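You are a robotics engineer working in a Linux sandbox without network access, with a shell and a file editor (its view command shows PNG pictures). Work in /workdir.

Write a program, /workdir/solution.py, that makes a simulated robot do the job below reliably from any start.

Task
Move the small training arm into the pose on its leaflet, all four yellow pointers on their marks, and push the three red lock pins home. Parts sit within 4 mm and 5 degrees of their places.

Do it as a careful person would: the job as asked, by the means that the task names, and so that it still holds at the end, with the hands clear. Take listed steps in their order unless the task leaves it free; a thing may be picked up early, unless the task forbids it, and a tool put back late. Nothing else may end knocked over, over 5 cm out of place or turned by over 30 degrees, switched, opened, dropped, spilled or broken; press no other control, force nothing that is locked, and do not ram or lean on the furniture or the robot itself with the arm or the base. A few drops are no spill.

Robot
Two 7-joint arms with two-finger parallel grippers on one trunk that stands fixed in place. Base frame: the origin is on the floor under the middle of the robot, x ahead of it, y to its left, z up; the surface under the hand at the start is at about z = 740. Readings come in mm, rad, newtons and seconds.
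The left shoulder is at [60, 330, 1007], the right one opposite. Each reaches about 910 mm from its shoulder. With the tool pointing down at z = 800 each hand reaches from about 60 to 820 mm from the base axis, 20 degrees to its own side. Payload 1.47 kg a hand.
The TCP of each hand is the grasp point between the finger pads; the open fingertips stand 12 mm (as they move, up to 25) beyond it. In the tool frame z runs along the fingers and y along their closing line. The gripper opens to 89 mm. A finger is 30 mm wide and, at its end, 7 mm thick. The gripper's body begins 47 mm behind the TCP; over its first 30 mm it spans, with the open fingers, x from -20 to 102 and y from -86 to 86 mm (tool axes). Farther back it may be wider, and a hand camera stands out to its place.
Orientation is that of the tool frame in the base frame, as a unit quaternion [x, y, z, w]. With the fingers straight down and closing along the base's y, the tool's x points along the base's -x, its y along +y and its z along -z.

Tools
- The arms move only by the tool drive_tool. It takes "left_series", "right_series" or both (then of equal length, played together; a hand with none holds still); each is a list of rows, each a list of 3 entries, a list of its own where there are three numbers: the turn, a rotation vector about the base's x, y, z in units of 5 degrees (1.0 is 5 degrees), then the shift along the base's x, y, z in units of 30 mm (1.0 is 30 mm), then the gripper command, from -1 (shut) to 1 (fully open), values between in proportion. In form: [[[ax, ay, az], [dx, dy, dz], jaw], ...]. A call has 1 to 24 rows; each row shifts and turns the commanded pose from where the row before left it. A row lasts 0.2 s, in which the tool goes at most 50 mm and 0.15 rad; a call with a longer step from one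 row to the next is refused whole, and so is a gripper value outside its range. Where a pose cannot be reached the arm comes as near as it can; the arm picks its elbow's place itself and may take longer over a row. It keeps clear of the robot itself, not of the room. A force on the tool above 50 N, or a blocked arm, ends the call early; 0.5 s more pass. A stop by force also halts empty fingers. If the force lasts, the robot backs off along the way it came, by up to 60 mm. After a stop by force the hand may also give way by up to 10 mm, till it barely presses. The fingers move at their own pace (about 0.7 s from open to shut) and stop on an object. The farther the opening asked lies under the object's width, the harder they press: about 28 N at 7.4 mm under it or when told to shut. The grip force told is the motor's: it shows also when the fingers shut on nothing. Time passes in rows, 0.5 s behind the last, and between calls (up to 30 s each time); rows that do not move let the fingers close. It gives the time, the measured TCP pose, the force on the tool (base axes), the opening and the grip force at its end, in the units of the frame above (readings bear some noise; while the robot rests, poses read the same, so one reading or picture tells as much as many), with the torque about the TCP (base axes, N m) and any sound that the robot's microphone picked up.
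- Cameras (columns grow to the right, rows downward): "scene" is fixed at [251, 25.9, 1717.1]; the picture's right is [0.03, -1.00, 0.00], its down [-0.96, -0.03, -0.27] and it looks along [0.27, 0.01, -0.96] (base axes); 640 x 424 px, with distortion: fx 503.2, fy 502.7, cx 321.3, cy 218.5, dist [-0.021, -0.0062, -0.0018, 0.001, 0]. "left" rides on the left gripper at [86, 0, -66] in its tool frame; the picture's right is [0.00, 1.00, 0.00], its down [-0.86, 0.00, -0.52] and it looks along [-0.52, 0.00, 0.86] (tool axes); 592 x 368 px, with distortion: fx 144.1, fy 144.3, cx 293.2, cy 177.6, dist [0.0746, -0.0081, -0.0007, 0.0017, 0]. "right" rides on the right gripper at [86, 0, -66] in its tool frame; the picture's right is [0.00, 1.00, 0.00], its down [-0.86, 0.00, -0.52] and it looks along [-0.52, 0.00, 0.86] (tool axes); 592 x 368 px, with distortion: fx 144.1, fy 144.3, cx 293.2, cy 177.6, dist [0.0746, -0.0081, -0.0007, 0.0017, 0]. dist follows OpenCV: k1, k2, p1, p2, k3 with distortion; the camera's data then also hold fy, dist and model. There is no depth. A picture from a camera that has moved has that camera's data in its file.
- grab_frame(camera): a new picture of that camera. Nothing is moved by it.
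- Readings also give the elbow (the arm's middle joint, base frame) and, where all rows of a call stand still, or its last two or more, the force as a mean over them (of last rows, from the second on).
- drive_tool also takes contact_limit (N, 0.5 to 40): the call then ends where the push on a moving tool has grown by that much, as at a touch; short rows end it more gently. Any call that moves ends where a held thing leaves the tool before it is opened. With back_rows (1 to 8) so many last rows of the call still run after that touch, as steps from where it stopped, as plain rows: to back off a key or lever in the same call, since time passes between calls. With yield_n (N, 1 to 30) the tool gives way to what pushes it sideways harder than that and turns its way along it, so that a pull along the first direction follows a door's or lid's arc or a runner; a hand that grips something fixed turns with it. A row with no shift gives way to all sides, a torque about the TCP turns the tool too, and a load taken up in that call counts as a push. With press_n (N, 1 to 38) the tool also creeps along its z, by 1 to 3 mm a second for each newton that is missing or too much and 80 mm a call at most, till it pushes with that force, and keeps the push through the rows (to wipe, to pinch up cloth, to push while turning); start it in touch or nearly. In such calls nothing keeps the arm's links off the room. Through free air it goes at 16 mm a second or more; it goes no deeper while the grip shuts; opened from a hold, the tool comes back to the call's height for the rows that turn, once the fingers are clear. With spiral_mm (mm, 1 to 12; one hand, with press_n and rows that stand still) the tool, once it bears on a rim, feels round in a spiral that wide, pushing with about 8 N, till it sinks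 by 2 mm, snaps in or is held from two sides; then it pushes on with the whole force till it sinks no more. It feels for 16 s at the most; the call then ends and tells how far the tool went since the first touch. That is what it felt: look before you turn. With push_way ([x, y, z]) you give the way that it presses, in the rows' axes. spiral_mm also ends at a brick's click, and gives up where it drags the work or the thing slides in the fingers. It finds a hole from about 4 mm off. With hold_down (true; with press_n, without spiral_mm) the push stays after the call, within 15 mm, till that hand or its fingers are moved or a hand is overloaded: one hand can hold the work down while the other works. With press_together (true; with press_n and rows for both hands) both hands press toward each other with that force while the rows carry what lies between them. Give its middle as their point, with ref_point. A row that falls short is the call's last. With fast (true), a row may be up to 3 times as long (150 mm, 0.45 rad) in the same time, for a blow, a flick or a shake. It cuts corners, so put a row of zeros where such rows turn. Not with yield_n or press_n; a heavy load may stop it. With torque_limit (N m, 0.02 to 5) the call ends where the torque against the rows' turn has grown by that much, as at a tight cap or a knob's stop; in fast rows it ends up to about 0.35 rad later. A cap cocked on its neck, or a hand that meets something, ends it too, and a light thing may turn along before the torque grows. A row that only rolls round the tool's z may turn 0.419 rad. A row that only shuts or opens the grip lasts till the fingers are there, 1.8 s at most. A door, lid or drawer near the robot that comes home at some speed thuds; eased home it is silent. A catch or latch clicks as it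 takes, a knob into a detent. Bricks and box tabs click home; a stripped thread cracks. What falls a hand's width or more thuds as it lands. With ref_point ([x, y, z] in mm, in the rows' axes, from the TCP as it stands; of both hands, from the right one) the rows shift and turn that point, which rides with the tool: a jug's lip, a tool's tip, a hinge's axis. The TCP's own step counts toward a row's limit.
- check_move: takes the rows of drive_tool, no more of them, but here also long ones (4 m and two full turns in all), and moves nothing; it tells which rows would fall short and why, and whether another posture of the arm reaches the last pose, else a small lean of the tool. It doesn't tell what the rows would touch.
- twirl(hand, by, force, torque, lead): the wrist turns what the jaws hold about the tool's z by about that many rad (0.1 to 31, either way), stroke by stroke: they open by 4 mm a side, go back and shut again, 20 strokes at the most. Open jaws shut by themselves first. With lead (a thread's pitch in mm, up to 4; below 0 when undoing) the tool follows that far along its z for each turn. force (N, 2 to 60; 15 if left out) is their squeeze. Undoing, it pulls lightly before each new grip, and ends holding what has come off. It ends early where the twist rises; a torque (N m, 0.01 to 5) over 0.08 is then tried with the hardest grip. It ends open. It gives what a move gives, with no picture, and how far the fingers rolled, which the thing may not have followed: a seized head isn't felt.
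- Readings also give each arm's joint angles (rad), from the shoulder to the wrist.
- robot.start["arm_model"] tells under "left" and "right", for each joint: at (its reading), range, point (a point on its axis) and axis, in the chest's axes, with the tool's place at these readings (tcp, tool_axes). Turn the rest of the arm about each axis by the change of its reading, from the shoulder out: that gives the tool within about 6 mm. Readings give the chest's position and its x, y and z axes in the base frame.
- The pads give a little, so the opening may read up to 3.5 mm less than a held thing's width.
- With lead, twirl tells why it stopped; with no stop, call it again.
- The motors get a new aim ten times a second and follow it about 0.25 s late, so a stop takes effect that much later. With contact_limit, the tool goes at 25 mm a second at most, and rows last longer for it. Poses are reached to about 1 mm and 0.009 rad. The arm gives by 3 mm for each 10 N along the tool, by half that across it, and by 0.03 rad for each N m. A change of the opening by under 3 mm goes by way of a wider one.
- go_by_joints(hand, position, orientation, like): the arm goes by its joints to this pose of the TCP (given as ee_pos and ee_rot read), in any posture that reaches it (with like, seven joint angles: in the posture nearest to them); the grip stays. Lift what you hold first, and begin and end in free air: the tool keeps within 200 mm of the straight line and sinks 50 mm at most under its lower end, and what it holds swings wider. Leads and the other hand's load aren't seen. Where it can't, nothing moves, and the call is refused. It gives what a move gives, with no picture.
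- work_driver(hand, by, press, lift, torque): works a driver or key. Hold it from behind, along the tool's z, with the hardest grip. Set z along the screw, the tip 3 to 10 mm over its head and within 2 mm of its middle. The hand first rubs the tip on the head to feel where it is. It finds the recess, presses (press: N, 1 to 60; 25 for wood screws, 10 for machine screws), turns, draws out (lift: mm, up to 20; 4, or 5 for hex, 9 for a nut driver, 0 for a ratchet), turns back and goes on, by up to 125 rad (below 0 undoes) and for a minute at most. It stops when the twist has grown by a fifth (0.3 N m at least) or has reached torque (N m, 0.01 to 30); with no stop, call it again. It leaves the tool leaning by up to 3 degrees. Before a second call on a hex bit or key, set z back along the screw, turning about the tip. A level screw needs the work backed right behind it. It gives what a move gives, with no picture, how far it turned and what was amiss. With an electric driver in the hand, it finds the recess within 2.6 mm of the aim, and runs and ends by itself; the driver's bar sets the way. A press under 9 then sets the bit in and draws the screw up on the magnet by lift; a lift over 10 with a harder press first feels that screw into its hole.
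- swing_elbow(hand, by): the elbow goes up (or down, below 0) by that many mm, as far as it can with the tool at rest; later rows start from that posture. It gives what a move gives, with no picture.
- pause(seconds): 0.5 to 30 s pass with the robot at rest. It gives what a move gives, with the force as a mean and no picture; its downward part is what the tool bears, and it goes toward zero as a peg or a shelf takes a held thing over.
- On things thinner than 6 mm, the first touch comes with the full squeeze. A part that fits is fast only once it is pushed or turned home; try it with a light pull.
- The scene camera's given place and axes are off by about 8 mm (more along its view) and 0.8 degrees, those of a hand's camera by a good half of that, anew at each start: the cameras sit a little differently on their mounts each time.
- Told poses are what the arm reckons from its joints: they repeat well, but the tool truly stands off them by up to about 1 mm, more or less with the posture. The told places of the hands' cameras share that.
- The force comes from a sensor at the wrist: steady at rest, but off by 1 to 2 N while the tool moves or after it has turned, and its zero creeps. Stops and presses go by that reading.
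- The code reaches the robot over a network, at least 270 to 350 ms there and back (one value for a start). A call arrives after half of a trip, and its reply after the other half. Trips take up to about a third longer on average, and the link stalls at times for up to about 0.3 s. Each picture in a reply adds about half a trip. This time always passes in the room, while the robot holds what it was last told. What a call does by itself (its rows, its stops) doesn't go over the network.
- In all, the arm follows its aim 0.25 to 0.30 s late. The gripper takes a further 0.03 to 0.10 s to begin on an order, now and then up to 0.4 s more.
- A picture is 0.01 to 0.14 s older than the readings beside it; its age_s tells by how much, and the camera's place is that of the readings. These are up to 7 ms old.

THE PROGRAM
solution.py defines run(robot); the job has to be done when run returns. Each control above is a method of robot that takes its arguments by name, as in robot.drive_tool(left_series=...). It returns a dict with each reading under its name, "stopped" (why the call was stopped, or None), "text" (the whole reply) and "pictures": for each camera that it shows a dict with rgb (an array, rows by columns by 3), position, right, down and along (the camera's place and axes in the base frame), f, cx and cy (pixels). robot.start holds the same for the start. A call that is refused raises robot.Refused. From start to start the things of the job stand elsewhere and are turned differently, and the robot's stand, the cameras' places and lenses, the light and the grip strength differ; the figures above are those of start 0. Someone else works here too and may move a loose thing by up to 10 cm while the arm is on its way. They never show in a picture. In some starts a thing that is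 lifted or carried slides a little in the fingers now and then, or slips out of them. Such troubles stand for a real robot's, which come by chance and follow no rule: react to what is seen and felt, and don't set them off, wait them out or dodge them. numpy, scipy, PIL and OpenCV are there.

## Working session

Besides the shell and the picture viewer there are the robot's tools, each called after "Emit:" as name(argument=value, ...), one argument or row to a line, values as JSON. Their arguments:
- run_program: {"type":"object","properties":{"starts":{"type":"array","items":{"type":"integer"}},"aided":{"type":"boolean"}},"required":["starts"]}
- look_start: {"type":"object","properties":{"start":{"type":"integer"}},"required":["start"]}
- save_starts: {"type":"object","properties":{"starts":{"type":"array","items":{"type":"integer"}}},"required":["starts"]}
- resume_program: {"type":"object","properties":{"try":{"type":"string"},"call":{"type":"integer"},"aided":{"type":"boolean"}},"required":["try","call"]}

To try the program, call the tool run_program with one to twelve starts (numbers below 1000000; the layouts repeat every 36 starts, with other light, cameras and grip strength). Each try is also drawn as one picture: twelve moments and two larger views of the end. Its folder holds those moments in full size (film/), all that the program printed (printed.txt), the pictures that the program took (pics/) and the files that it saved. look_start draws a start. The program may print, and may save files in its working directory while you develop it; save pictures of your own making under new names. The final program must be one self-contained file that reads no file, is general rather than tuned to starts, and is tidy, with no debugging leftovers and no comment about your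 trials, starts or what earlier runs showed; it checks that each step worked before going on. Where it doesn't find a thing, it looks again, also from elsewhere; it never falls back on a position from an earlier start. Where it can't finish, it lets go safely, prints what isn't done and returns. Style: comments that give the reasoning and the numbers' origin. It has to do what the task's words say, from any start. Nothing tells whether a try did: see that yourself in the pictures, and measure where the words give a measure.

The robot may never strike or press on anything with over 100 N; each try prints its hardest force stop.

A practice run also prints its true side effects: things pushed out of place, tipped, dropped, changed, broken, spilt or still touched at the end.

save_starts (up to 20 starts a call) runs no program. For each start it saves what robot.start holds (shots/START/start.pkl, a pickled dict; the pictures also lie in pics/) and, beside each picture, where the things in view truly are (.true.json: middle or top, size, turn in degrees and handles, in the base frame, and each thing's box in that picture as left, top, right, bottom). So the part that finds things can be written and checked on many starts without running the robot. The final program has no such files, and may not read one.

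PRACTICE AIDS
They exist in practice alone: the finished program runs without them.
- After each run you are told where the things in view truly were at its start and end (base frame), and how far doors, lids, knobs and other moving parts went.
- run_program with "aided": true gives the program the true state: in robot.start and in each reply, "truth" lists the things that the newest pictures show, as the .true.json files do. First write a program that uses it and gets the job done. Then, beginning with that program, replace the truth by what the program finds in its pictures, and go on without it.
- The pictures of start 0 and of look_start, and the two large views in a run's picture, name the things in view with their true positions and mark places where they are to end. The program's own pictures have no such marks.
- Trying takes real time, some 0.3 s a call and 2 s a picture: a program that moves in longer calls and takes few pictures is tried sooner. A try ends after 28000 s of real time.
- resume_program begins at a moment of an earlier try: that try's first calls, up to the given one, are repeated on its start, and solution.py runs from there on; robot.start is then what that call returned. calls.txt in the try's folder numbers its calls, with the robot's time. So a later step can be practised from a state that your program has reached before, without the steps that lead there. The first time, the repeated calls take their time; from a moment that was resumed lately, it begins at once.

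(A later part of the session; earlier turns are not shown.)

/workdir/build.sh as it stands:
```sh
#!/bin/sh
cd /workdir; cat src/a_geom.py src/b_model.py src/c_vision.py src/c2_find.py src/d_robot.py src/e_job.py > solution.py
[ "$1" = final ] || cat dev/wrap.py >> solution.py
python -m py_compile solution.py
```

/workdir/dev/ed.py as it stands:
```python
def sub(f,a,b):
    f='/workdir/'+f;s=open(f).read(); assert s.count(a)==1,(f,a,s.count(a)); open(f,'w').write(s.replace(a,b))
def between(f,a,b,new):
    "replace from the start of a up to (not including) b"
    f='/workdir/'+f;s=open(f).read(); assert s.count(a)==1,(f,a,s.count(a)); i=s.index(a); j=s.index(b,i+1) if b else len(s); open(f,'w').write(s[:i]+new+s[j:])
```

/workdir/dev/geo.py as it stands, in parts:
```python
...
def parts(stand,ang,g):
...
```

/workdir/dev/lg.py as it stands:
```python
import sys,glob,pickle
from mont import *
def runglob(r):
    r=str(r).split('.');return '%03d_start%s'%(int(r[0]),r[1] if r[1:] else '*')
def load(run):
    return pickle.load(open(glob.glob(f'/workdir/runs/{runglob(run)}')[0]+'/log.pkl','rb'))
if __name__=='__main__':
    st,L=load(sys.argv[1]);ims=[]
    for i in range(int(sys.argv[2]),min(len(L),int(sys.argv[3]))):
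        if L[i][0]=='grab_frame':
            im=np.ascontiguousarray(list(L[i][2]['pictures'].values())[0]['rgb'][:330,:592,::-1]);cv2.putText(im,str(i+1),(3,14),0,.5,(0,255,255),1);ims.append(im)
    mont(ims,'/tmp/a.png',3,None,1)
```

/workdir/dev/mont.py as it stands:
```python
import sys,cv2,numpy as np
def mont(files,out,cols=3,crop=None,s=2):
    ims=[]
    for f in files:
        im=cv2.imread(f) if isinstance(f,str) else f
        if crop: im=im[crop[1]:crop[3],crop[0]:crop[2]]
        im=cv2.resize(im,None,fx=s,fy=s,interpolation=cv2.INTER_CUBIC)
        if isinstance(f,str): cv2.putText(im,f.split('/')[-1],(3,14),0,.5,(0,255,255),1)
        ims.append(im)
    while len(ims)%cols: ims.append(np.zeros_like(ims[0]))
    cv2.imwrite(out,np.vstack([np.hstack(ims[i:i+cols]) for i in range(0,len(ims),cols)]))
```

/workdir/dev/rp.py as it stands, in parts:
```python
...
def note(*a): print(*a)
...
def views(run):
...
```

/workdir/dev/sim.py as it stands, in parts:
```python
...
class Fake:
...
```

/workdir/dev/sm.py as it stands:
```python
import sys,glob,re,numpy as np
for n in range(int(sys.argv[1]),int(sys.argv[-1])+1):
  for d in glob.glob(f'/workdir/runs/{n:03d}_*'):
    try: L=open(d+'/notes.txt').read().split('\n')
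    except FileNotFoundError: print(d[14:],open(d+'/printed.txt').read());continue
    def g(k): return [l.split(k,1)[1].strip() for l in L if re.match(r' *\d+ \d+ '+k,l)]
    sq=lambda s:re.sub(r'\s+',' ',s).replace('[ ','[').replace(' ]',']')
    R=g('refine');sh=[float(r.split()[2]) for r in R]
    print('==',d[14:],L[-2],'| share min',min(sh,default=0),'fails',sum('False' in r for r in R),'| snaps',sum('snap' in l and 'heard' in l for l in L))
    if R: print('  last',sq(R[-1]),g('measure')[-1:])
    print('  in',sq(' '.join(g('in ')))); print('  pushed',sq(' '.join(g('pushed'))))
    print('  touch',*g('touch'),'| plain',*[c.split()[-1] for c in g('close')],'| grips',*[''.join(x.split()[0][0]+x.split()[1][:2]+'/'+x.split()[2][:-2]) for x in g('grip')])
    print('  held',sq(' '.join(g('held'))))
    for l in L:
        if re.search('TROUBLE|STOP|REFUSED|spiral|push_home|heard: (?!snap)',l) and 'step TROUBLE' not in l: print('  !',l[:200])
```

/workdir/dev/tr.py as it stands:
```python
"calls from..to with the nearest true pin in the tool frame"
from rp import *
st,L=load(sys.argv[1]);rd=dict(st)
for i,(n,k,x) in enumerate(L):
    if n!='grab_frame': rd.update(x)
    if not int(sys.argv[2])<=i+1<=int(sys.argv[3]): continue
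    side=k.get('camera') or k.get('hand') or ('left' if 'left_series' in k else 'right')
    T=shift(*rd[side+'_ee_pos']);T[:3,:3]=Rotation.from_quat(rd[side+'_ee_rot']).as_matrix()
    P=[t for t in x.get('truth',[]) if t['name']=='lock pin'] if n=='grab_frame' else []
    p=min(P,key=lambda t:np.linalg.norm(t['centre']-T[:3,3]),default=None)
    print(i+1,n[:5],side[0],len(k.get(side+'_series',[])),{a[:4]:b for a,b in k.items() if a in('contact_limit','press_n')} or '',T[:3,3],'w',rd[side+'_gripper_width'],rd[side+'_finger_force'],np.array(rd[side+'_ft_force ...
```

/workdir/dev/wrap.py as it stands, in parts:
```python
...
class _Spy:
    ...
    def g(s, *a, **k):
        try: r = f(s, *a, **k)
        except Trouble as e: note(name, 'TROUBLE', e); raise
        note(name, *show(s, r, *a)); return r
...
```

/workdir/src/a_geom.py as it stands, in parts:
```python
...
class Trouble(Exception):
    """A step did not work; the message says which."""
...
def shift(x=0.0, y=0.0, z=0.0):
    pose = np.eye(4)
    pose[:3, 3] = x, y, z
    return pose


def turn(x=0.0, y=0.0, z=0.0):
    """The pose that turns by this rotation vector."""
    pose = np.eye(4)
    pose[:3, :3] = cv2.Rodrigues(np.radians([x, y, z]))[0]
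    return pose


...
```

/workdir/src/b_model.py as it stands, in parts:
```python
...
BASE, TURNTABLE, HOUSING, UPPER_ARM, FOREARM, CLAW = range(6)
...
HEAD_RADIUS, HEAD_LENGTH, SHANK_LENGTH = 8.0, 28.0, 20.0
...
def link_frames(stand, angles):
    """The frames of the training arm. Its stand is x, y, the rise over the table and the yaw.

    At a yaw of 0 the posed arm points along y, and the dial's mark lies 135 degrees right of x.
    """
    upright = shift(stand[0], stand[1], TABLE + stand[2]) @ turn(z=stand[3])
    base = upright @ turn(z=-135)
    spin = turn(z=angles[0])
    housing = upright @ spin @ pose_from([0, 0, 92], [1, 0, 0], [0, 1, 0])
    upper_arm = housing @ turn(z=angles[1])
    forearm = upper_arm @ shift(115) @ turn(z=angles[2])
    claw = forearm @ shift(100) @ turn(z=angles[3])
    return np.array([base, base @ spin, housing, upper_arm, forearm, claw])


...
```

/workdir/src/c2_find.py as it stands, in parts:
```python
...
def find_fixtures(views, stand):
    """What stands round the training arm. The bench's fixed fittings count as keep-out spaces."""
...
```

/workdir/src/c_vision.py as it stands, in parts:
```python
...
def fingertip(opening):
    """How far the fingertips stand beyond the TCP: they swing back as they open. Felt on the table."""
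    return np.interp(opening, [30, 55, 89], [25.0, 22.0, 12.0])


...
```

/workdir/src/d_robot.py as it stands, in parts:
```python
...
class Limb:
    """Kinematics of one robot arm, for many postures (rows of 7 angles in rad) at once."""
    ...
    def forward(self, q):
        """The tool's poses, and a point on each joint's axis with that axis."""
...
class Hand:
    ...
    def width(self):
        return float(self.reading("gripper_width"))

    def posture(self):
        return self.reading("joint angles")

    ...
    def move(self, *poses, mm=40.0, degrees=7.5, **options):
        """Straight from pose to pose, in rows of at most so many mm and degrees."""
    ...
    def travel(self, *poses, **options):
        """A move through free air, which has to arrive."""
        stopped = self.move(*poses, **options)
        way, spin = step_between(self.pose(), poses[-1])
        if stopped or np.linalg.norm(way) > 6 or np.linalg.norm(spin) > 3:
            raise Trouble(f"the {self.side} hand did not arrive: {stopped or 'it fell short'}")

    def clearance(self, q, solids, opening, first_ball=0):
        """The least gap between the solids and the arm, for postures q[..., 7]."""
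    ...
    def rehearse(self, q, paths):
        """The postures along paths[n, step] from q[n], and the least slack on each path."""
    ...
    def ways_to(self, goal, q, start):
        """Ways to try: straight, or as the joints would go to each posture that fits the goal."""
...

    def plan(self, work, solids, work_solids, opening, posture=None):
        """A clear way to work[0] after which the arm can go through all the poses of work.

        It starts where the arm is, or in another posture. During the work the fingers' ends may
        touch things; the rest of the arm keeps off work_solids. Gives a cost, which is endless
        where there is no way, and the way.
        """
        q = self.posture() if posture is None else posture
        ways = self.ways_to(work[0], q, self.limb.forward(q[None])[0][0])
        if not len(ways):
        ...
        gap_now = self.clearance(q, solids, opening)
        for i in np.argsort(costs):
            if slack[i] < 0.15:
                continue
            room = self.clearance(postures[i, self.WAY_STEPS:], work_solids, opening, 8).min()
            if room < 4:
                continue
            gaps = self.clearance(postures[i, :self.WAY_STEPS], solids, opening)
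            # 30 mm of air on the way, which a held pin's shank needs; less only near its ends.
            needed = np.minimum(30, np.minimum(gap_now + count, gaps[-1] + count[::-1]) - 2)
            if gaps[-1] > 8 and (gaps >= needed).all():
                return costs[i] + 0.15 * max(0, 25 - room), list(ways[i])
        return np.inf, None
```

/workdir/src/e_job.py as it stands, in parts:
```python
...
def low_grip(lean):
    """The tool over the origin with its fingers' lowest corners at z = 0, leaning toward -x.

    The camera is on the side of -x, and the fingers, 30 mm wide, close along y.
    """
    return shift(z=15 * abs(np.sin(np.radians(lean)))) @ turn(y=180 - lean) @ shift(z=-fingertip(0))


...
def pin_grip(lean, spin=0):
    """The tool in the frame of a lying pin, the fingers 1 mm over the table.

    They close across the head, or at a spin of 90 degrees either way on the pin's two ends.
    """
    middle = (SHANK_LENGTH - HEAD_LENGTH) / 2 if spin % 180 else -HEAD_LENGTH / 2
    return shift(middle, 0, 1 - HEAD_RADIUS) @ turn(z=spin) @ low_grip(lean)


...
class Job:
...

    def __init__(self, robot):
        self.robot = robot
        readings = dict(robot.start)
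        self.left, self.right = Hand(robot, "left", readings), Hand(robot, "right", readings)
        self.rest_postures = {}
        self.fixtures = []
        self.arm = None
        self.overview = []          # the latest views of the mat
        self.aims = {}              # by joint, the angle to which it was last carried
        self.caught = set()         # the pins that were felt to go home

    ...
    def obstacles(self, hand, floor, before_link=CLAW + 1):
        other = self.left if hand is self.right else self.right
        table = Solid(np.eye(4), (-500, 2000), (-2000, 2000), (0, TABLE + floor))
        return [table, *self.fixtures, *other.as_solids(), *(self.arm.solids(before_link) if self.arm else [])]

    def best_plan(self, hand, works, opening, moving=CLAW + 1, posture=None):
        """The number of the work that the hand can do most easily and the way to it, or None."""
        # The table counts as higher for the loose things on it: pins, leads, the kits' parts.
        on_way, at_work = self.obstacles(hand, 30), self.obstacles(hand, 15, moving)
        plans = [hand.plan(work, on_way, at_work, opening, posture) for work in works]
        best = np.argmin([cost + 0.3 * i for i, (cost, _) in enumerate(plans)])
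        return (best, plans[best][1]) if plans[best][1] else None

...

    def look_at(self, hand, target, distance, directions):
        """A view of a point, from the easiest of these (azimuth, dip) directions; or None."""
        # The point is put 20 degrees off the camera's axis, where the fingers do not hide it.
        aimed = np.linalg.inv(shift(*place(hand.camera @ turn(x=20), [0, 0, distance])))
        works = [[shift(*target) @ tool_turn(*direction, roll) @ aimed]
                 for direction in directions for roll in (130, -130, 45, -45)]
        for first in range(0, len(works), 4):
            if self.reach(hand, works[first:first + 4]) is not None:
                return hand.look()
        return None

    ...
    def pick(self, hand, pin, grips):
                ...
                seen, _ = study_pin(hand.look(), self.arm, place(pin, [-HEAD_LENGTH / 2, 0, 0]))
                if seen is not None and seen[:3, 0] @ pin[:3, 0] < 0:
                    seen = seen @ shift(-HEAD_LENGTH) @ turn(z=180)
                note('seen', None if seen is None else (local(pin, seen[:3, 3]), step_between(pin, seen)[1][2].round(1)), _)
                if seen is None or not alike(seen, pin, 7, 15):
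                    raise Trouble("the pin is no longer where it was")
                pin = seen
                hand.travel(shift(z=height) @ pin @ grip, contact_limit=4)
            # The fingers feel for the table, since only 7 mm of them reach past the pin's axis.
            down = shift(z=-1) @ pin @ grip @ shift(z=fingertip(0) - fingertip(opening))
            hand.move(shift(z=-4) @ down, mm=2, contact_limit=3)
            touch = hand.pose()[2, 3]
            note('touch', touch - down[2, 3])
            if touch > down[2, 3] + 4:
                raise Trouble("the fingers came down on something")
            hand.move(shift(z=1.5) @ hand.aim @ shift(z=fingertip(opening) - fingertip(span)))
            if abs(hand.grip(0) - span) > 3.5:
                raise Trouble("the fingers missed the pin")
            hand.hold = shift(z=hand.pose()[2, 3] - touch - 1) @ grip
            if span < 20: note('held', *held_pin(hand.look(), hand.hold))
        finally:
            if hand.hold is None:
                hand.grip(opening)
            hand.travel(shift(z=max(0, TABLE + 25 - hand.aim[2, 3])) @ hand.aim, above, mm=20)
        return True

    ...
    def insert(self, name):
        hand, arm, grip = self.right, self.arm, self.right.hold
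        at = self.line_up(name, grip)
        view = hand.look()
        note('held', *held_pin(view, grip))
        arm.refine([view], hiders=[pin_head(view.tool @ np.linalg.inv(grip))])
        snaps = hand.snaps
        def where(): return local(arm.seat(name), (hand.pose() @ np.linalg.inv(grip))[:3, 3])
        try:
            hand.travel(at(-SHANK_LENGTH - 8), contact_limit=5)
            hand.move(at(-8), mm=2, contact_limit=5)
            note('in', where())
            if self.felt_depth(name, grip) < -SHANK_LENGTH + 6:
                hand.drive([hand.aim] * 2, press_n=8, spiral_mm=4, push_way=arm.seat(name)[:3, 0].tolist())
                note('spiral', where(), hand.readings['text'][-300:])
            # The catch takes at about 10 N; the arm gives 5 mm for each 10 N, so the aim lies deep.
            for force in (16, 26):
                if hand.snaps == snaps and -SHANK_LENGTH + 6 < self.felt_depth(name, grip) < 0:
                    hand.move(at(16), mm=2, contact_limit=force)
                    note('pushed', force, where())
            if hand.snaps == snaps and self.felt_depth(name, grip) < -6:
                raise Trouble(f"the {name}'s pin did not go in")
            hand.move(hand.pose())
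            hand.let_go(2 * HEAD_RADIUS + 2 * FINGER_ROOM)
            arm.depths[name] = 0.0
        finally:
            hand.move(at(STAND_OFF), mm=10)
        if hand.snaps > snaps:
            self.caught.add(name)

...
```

View /tmp/a.png

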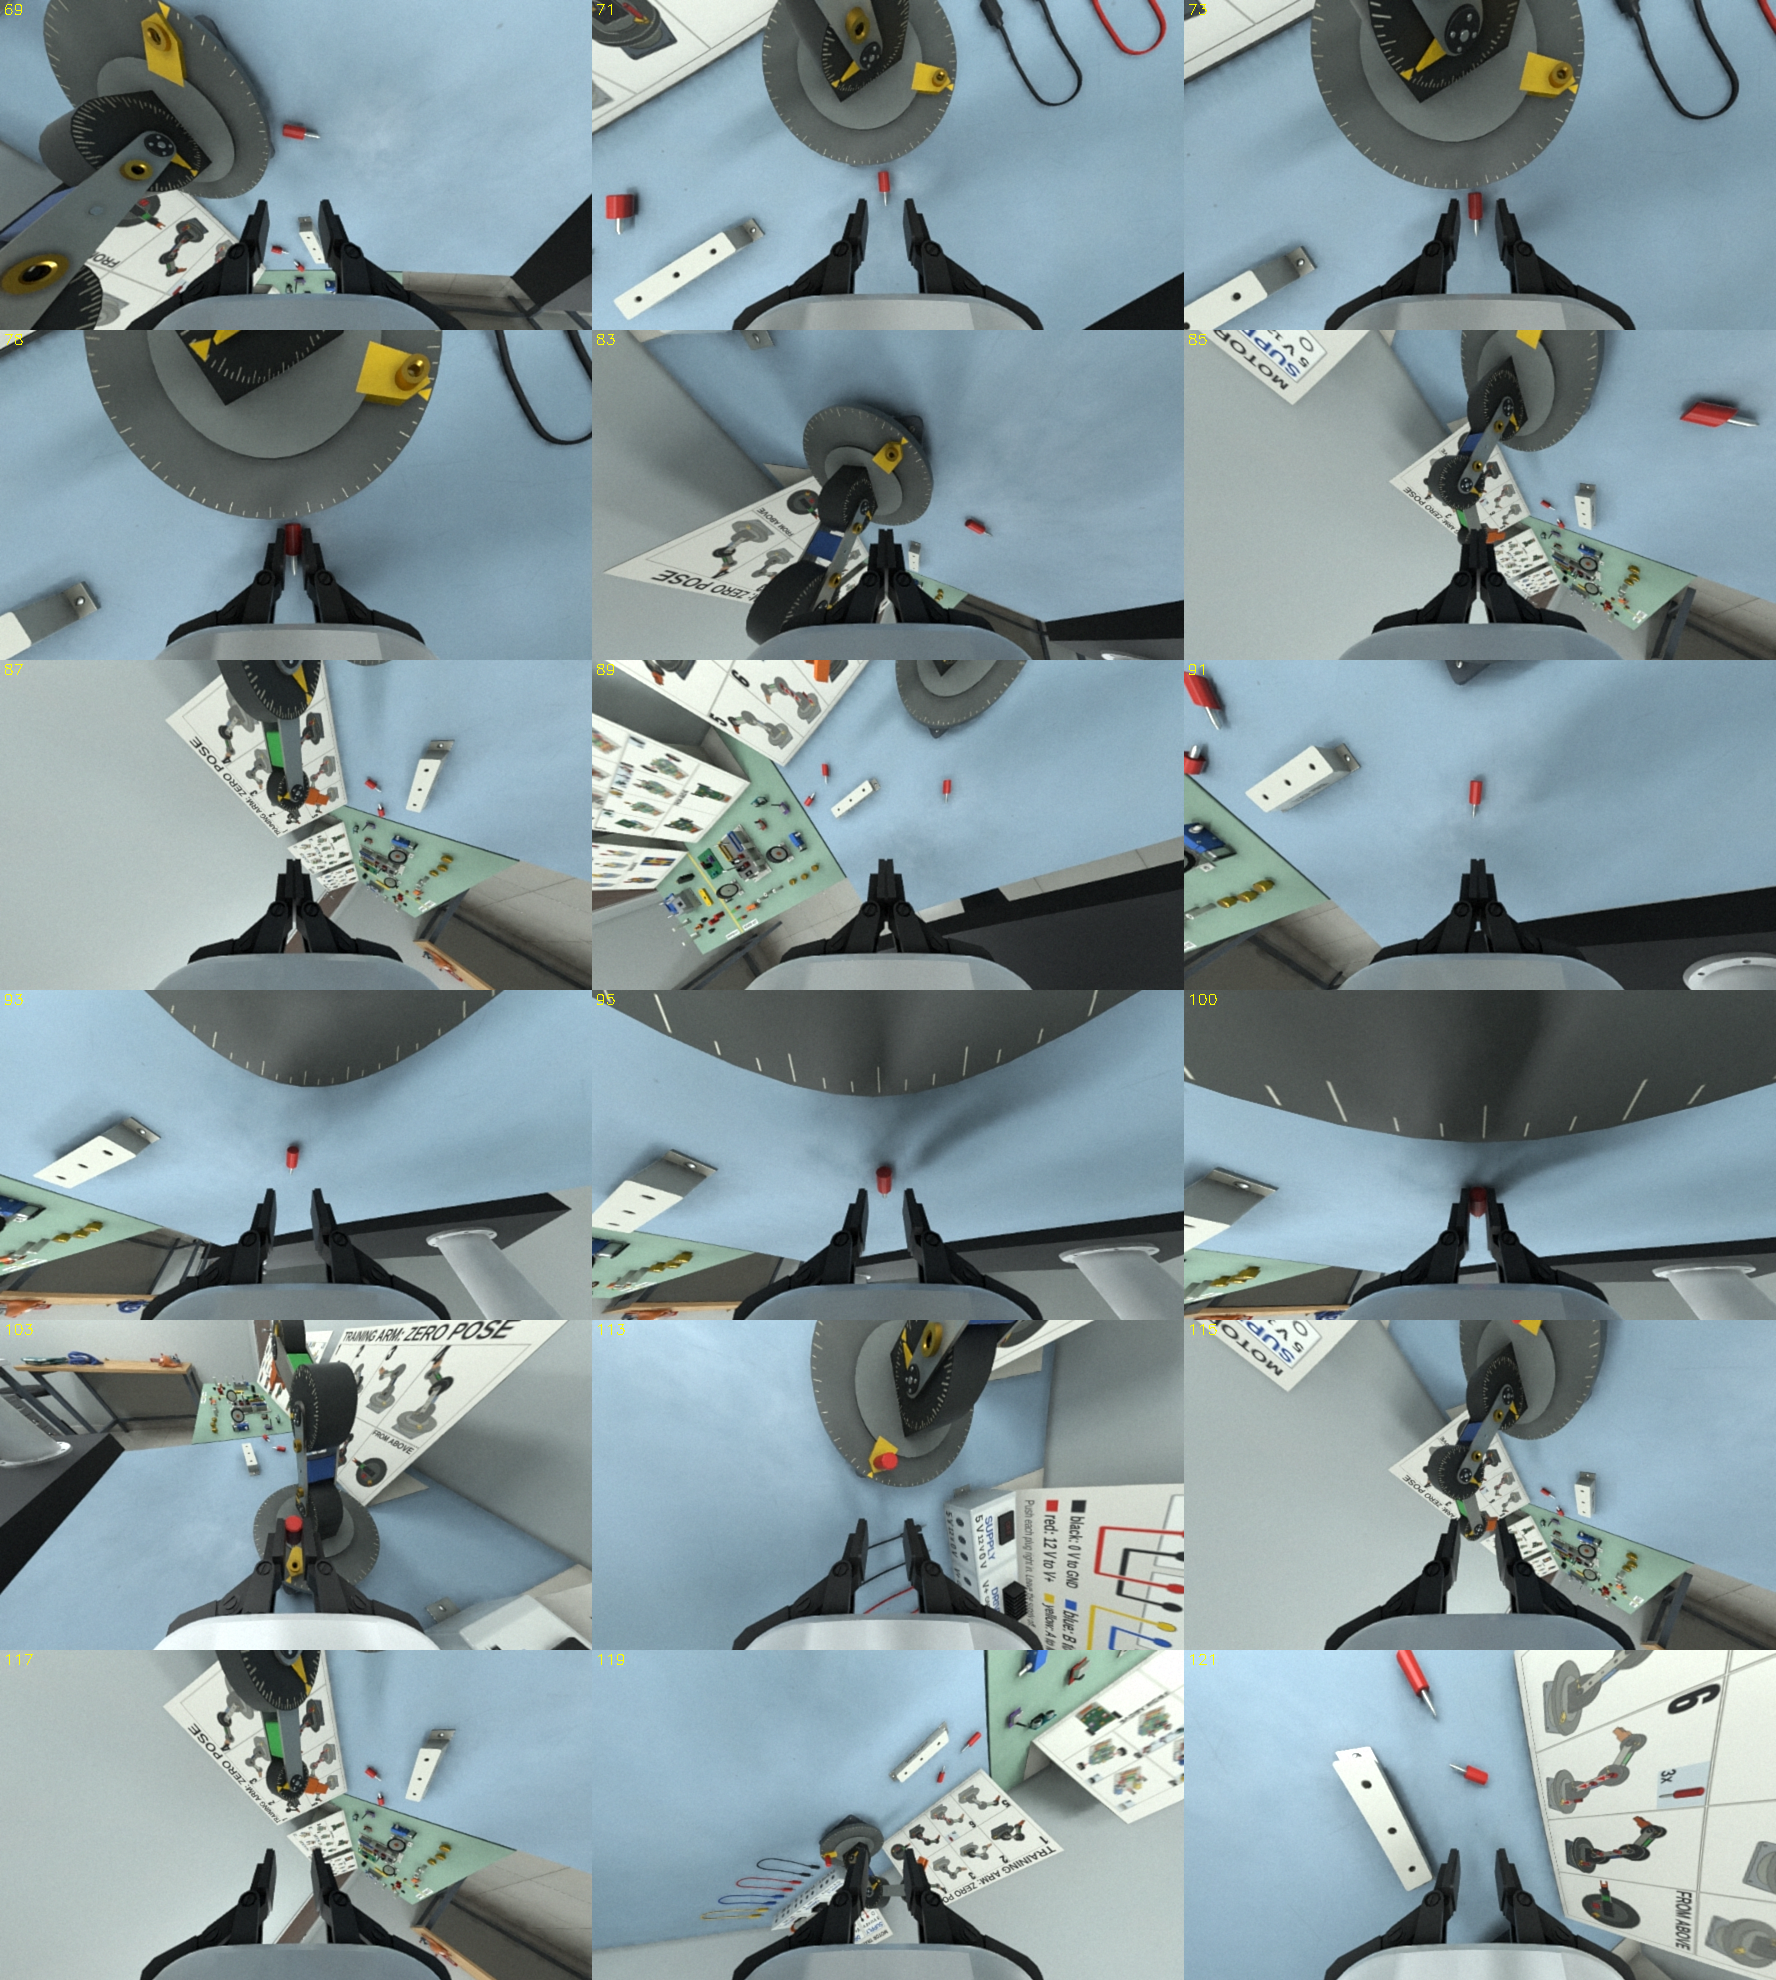

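```bash
cd /workdir/dev && export OMP_NUM_THREADS=1 && cat >> rp.py <<'E'
def job_at(run,idx):
    "an offline Job in the state after call idx"
    import sim,re
    st,L=load(run);V,arm=views(run);r=sim.Fake.__new__(sim.Fake);r.start=st;r.st=dict(st)
    for n,k,x in L[:idx]:
        if n!='grab_frame': r.st.update(x)
    r.l={h:Limb(st,h) for h in('left','right')};r.aim={h:r.l[h].forward(np.array([r.st[h+'_joint angles']]))[0][0] for h in r.l}
    J=Job(r);J.right.readings.update(r.st);J.arm=arm
    rows=[l for l in open(glob.glob(f'/workdir/runs/{runglob(run)}')[0]+'/notes.txt') if int(l.split()[1])<=idx]
    arm.stand,arm.angles,arm.mount=[np.array(g.split(),float) for g in re.findall(r'\[([^\]]*)\]',[l for l in rows if ' refine ' in l][-1])[:3]]
    arm.depths=eval(([l for l in rows if ' measure {' in l] or ['measure {}'])[-1].split('measure')[1])
    for h in(J.left,J.right):
        h.aim=r.aim[h.side];J.rest_postures[h.side]=np.array([x for n,k,x in L[:list(V)[1]] if n!='grab_frame'][-1][h.side+'_joint angles'])
    J.fixtures=find_fixtures(list(V.values())[:3],arm.stand)
    return J,V
E
cat > t13.py <<'E'
from rp import *
J,V=job_at('16.4',121);h=J.right;S=J.obstacles(h,30);q=h.posture();print(q,h.clearance(q,S,32))
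for roll in (0,90,-90,180):
    W=h.ways_to(J.RESTS['right']@turn(z=roll),q,h.aim)
    P,sl=h.rehearse(np.tile(q,(len(W),1)),W);print(roll,sl,h.clearance(P,S,32).min(1).round())
E
python t13.py; grep -B6 "pick TROUBLE" ../runs/016_start5/notes.txt | cut -c1-150;  python tr.py 16.5 14 24 | grep grab | cut -c1-200; python lg.py 16.5 14 24
```

```text
   36 13 measure {}
   50 18 close [616.   27.2 748. ] right 48.91
   50 18 find_pin [612.6  14.4 748. ] -106.81
   55 19 grip right 16.0 0.0 [616.7  27.8 841. ]
   55 20 seen (array([2.2, 0. , 0. ]), np.float64(-0.8)) 11.62
   59 22 seen None 0
   62 24 pick TROUBLE the pin is no longer where it was
16 grab_ r 0  [ 402.1   19.7 1014. ] w 88.7 0.1 [ 2.5 -3.9  1.4]  [487.0, 13.0, 748.0] -31.0 90 [-42.03 -11.69 275.87]
18 grab_ r 0  [552.4  41.4 855. ] w 88.7 0.1 [ 1.9 -3.6  1.8]  [614.0, 18.0, 748.0] 166.0 90 [ 52.35   8.18 113.95]
20 grab_ r 0  [616.8  27.3 841. ] w 31.7 0.0 [ 1.6 -2.8  1.2]  [614.0, 18.0, 748.0] 166.0 90 [-9.19 -0.04 93.05]
22 grab_ r 0  [616.8  24.7 790.9] w 31.7 0.1 [-0.1  0.2  0.2]  [647.0, 91.0, 748.0] 165.0 90 [72.56  8.74 42.5 ]Traceback (most recent call last):
  File "/workdir/dev/t13.py", line 2, in <module>
    J,V=job_at('16.4',121);h=J.right;S=J.obstacles(h,30);q=h.posture();print(q,h.clearance(q,S,32))
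        ~~~~~~^^^^^^^^^^^^
  File "/workdir/dev/rp.py", line 32, in job_at
    rows=[l for l in open(glob.glob(f'/workdir/runs/{runglob(run)}')[0]+'/notes.txt') if int(l.split()[1])<=idx]
                                                                                         ~~~^^^^^^^^^^^^^^
ValueError: invalid literal for int() with base 10: 'right'
```

View /tmp/a.png

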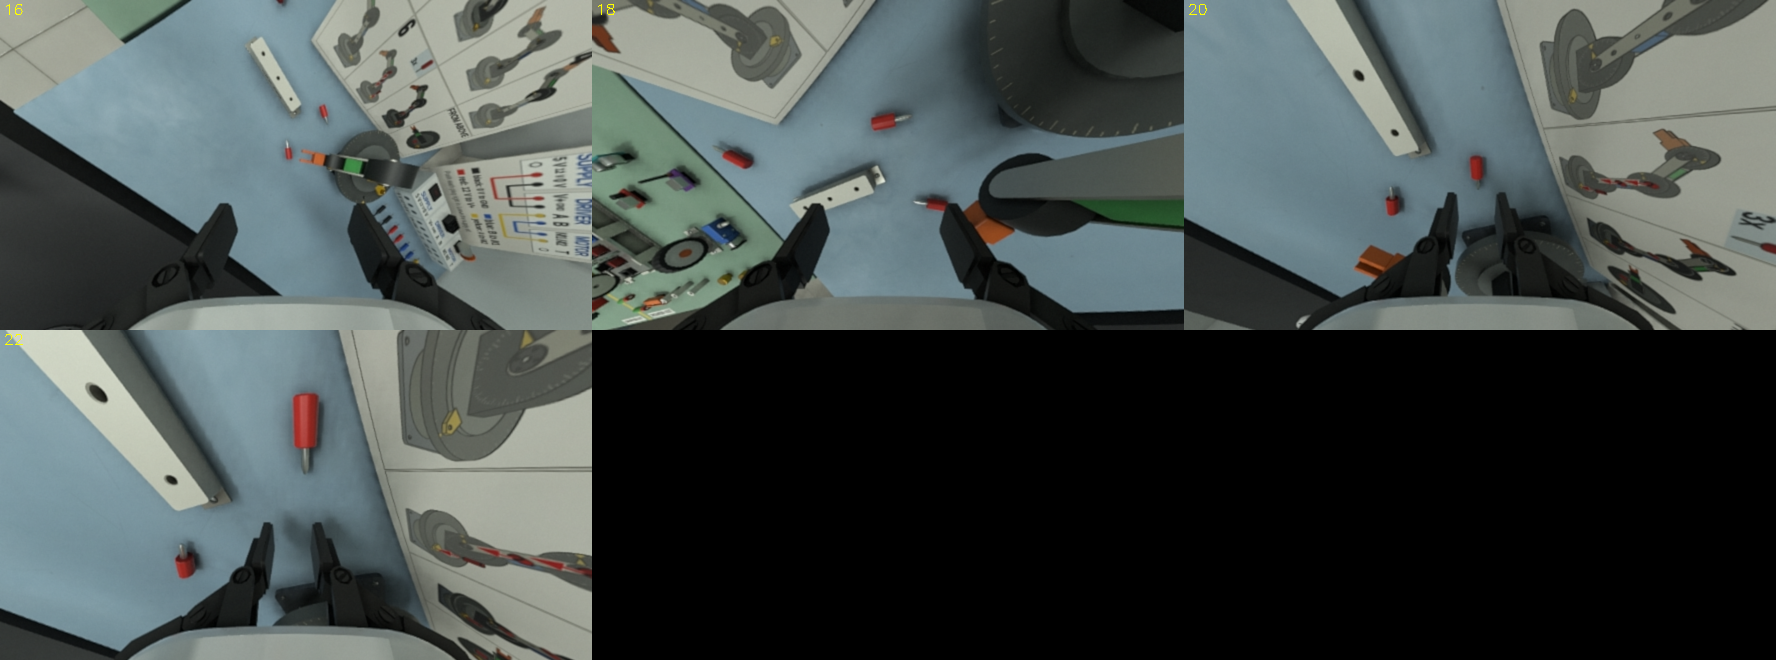

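```bash
cd /workdir/dev && export OMP_NUM_THREADS=1 && sed -i 's/if int(l.split()\[1\])<=idx\]/if re.match(r" *\\d+ \\d+ ",l) and int(l.split()[1])<=idx]/' rp.py && python t13.py; python - <<'E'
from lg import *
st,L=load('16.4');print(L[105][2]['text']);print([k for k in L[105][2]])
E
```

```text
[ 0.45  0.76  0.19  1.56 -0.49  0.35 -0.33] 23.917647448550355
0 [ 0.49 -1.    0.5  -1.    0.5  -1.    0.5  -1.  ] [-27.   1. -27.  -1. -12.  14. -12.  18.]
90 [0.5  0.45 0.49 0.5  0.49 0.39 0.49 0.49] [-28.   3. -20.  -2. -18.  12.  -1.  17.]
-90 [0.49 0.42 0.49 0.49 0.49 0.37 0.49 0.49] [-27.  12. -24.  -4. -14.  15. -11.  16.]
180 [0.49 0.43 0.49 0.5  0.49 0.38 0.49 0.49] [-26.  10. -25.  -5. -16.  12.  -8.  18.]
time_s: 221.1
left_ee_pos: [370.1, 480.6, 1060.5]
left_ee_rot: [0.171, 0.97, -0.031, 0.171]
left_ft_force: [0.0, -0.3, 0.2]
left_mean force: [-0.07, -0.16, 0.37]
left_wrist_torque: [0.08, 0.02, -0.01]
left_gripper_width: 88.7
left_finger_force: 0.0
left_joint angles: [-0.873, -0.651, 0.178, 2.405, 0.438, 1.237, 1.955]
left_elbow: [-21.0, 219.9, 1271.0]
right_ee_pos: [611.9, -247.3, 826.4]
right_ee_rot: [0.638, 0.453, 0.509, -0.359]
right_ft_force: [0.4, 0.0, 1.6]
right_mean force: [-0.5, -0.71, 6.3]
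right_wrist_torque: [-0.02, 0.0, 0.03]
right_gripper_width: 15.1
right_finger_force: 27.6
right_joint angles: [-0.869, 0.81, 0.707, 1.99, 1.192, 0.948, -2.545]
right_elbow: [241.0, -491.1, 1180.0]
right joints allow a turn about the tool's z of: [5.585, -0.524]
the right tool went since the first touch: [0.5, -5.6, -13.6]
chest position: [0.0, 0.1, 1007.0]
chest axes: [[1.0, 0.0, 0.0], [0.0, 1.0, 0.0], [0.0, 0.0, 1.0]]
stopped in row 2 (right hand): it sank and bears again, or is held from two sides; the commanded pose is now the measured one
['stopped', 'text', 'time_s', 'left_ee_pos', 'left_ee_rot', 'left_ft_force', 'left_mean force', 'left_wrist_torque', 'left_gripper_width', 'left_finger_force', 'left_joint angles', 'left_elbow', 'right_ee_pos', 'right_ee_rot', 'right_ft_force', 'right_mean force', 'right_wrist_torque', 'right_gripper_width', 'right_finger_force', 'right_joint angles', 'right_elbow', "right joints allow a turn about the tool's z of", 'the right tool went since the first touch', 'chest position', 'chest axes', 'stopped in row 2 (right hand)', 'truth', 'pictures']
```

```bash
cd /workdir/dev && export OMP_NUM_THREADS=1 && python - <<'E'
from ed import *
sub('src/b_model.py','turn(z=-135)','turn(z=-134.2)')
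sub('src/b_model.py','lies 135 degrees','lies 134 degrees')
s=open('/workdir/src/b_model.py').read().replace('80.5','80.3');open('/workdir/src/b_model.py','w').write(s)
sub('src/e_job.py','''    return shift(middle, 0, 1 - HEAD_RADIUS) @ turn(z=spin) @ low_grip(lean)
''','''    # Leaning fingers reach the pin's axis only near their low corners, so these go to its middle.
    ahead = np.sign(lean) * np.interp(abs(lean), [15, 30, 45], [0, 8, 11])
    return shift(middle, 0, -HEAD_RADIUS) @ turn(z=spin) @ shift(ahead) @ low_grip(lean)
''')
sub('src/e_job.py','the fingers 1 mm over the table.','with the fingers down on the table.')
sub('src/e_job.py','''            # The fingers feel for the table, since only 7 mm of them reach past the pin's axis.
            down = shift(z=-1) @ pin @ grip''','''            # The fingers feel for the table, since only 8 mm of them can reach past the pin's axis.
            down = pin @ grip''')
sub('src/e_job.py','''            hand.move(shift(z=1.5) @ hand.aim @ shift(z=fingertip(opening) - fingertip(span)))
''','''            hand.move(hand.aim @ shift(z=fingertip(opening) - fingertip(span)))
''')
sub('src/e_job.py','touch - 1) @ grip','touch) @ grip')
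sub('src/e_job.py',''', above, mm=20)
        return True''',''', above, mm=15)
        if hand.width() < span - 3.5:
            raise Trouble("the pin slipped out of the fingers")
        return True''')
sub('src/d_robot.py','''opening, posture=None):
        """A clear way''','''opening, posture=None, air=30):
        """A clear way''')
sub('src/d_robot.py','''            # 30 mm of air on the way, which a held pin's shank needs; less only near its ends.
            needed = np.minimum(30, ''','''            # 30 mm of air leave room for a held pin's shank; there may be less near the way's ends.
            needed = np.minimum(air, ''')
between('src/e_job.py','    def best_plan','    def look_at','''    def best_plan(self, hand, works, opening, moving=CLAW + 1, **options):
        """The number of the work that the hand can do most easily and the way to it, or None."""
        # The table counts as higher for the loose things on it: pins, leads, the kits' parts.
        on_way, at_work = self.obstacles(hand, 30), self.obstacles(hand, 15, moving)
        plans = [hand.plan(work, on_way, at_work, opening, **options) for work in works]
        best = np.argmin([cost + 0.3 * i for i, (cost, _) in enumerate(plans)])
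        return (best, plans[best][1]) if plans[best][1] else None

    def reach(self, hand, works, opening=None, moving=CLAW + 1):
        """Goes to the first pose of one of the works and gives its number; None if none can be done."""
        opening = hand.opening if opening is None else opening
        plan = self.best_plan(hand, works, opening, moving)
        if not plan and self.best_plan(hand, works, opening, moving, posture=self.rest_postures[hand.side]):
            self.rest(hand, unwind=True)
            plan = self.best_plan(hand, works, opening, moving)
        if not plan:
            return None
        hand.opening = opening
        hand.travel(*plan[1])
        return plan[0]

    def rest(self, hand, unwind=False):
        """Takes a hand to its rest, and if asked back into its first posture there."""
        pose = self.RESTS[hand.side]
        for _ in range(6):
            if np.linalg.norm(hand.aim[:3, 3] - pose[:3, 3]) < 10:
                break
            rolled = [[pose @ turn(z=roll)] for roll in (0, 90, -90, 180)]
            # Out of a corner it first backs off: toward the robot, upward, or along the fingers.
            outs = [[shift(*way) @ hand.aim] for way in self.WAYS_OUT] + [[hand.aim @ shift(z=-60)]]
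            plan = (self.best_plan(hand, rolled, hand.opening)
                    or self.best_plan(hand, rolled, hand.opening, air=15)
                    or self.best_plan(hand, outs, hand.opening, air=10))
            if plan:
                hand.travel(*plan[1])
        else:
            raise Trouble(f"the {hand.side} hand has no clear way back")
        if unwind:
            hand.readings.update(self.robot.go_by_joints(
                hand=hand.side, position=pose[:3, 3].tolist(), like=self.rest_postures[hand.side].tolist(),
                orientation=Rotation.from_matrix(pose[:3, :3]).as_quat().tolist()))
            note('unwound', hand.side, hand.posture() - self.rest_postures[hand.side])
            hand.aim = pose

''')
sub('src/e_job.py','''
    def __init__(self, robot):
        self.robot = robot
''','''    WAYS_OUT = [(-100, 0, 60), (-100, 0, 0), (0, 0, 100), (-60, 80, 30), (-60, -80, 30)]

    def __init__(self, robot):
        self.robot = robot
''')
sub('src/e_job.py',"note('spiral', where(), hand.readings['text'][-300:])","note('spiral', where())")
sub('dev/sm.py',"    for l in L:\n","    for l in dict.fromkeys(L):\n")
E
cd ..; ./build.sh
```

```text
(no output)
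```

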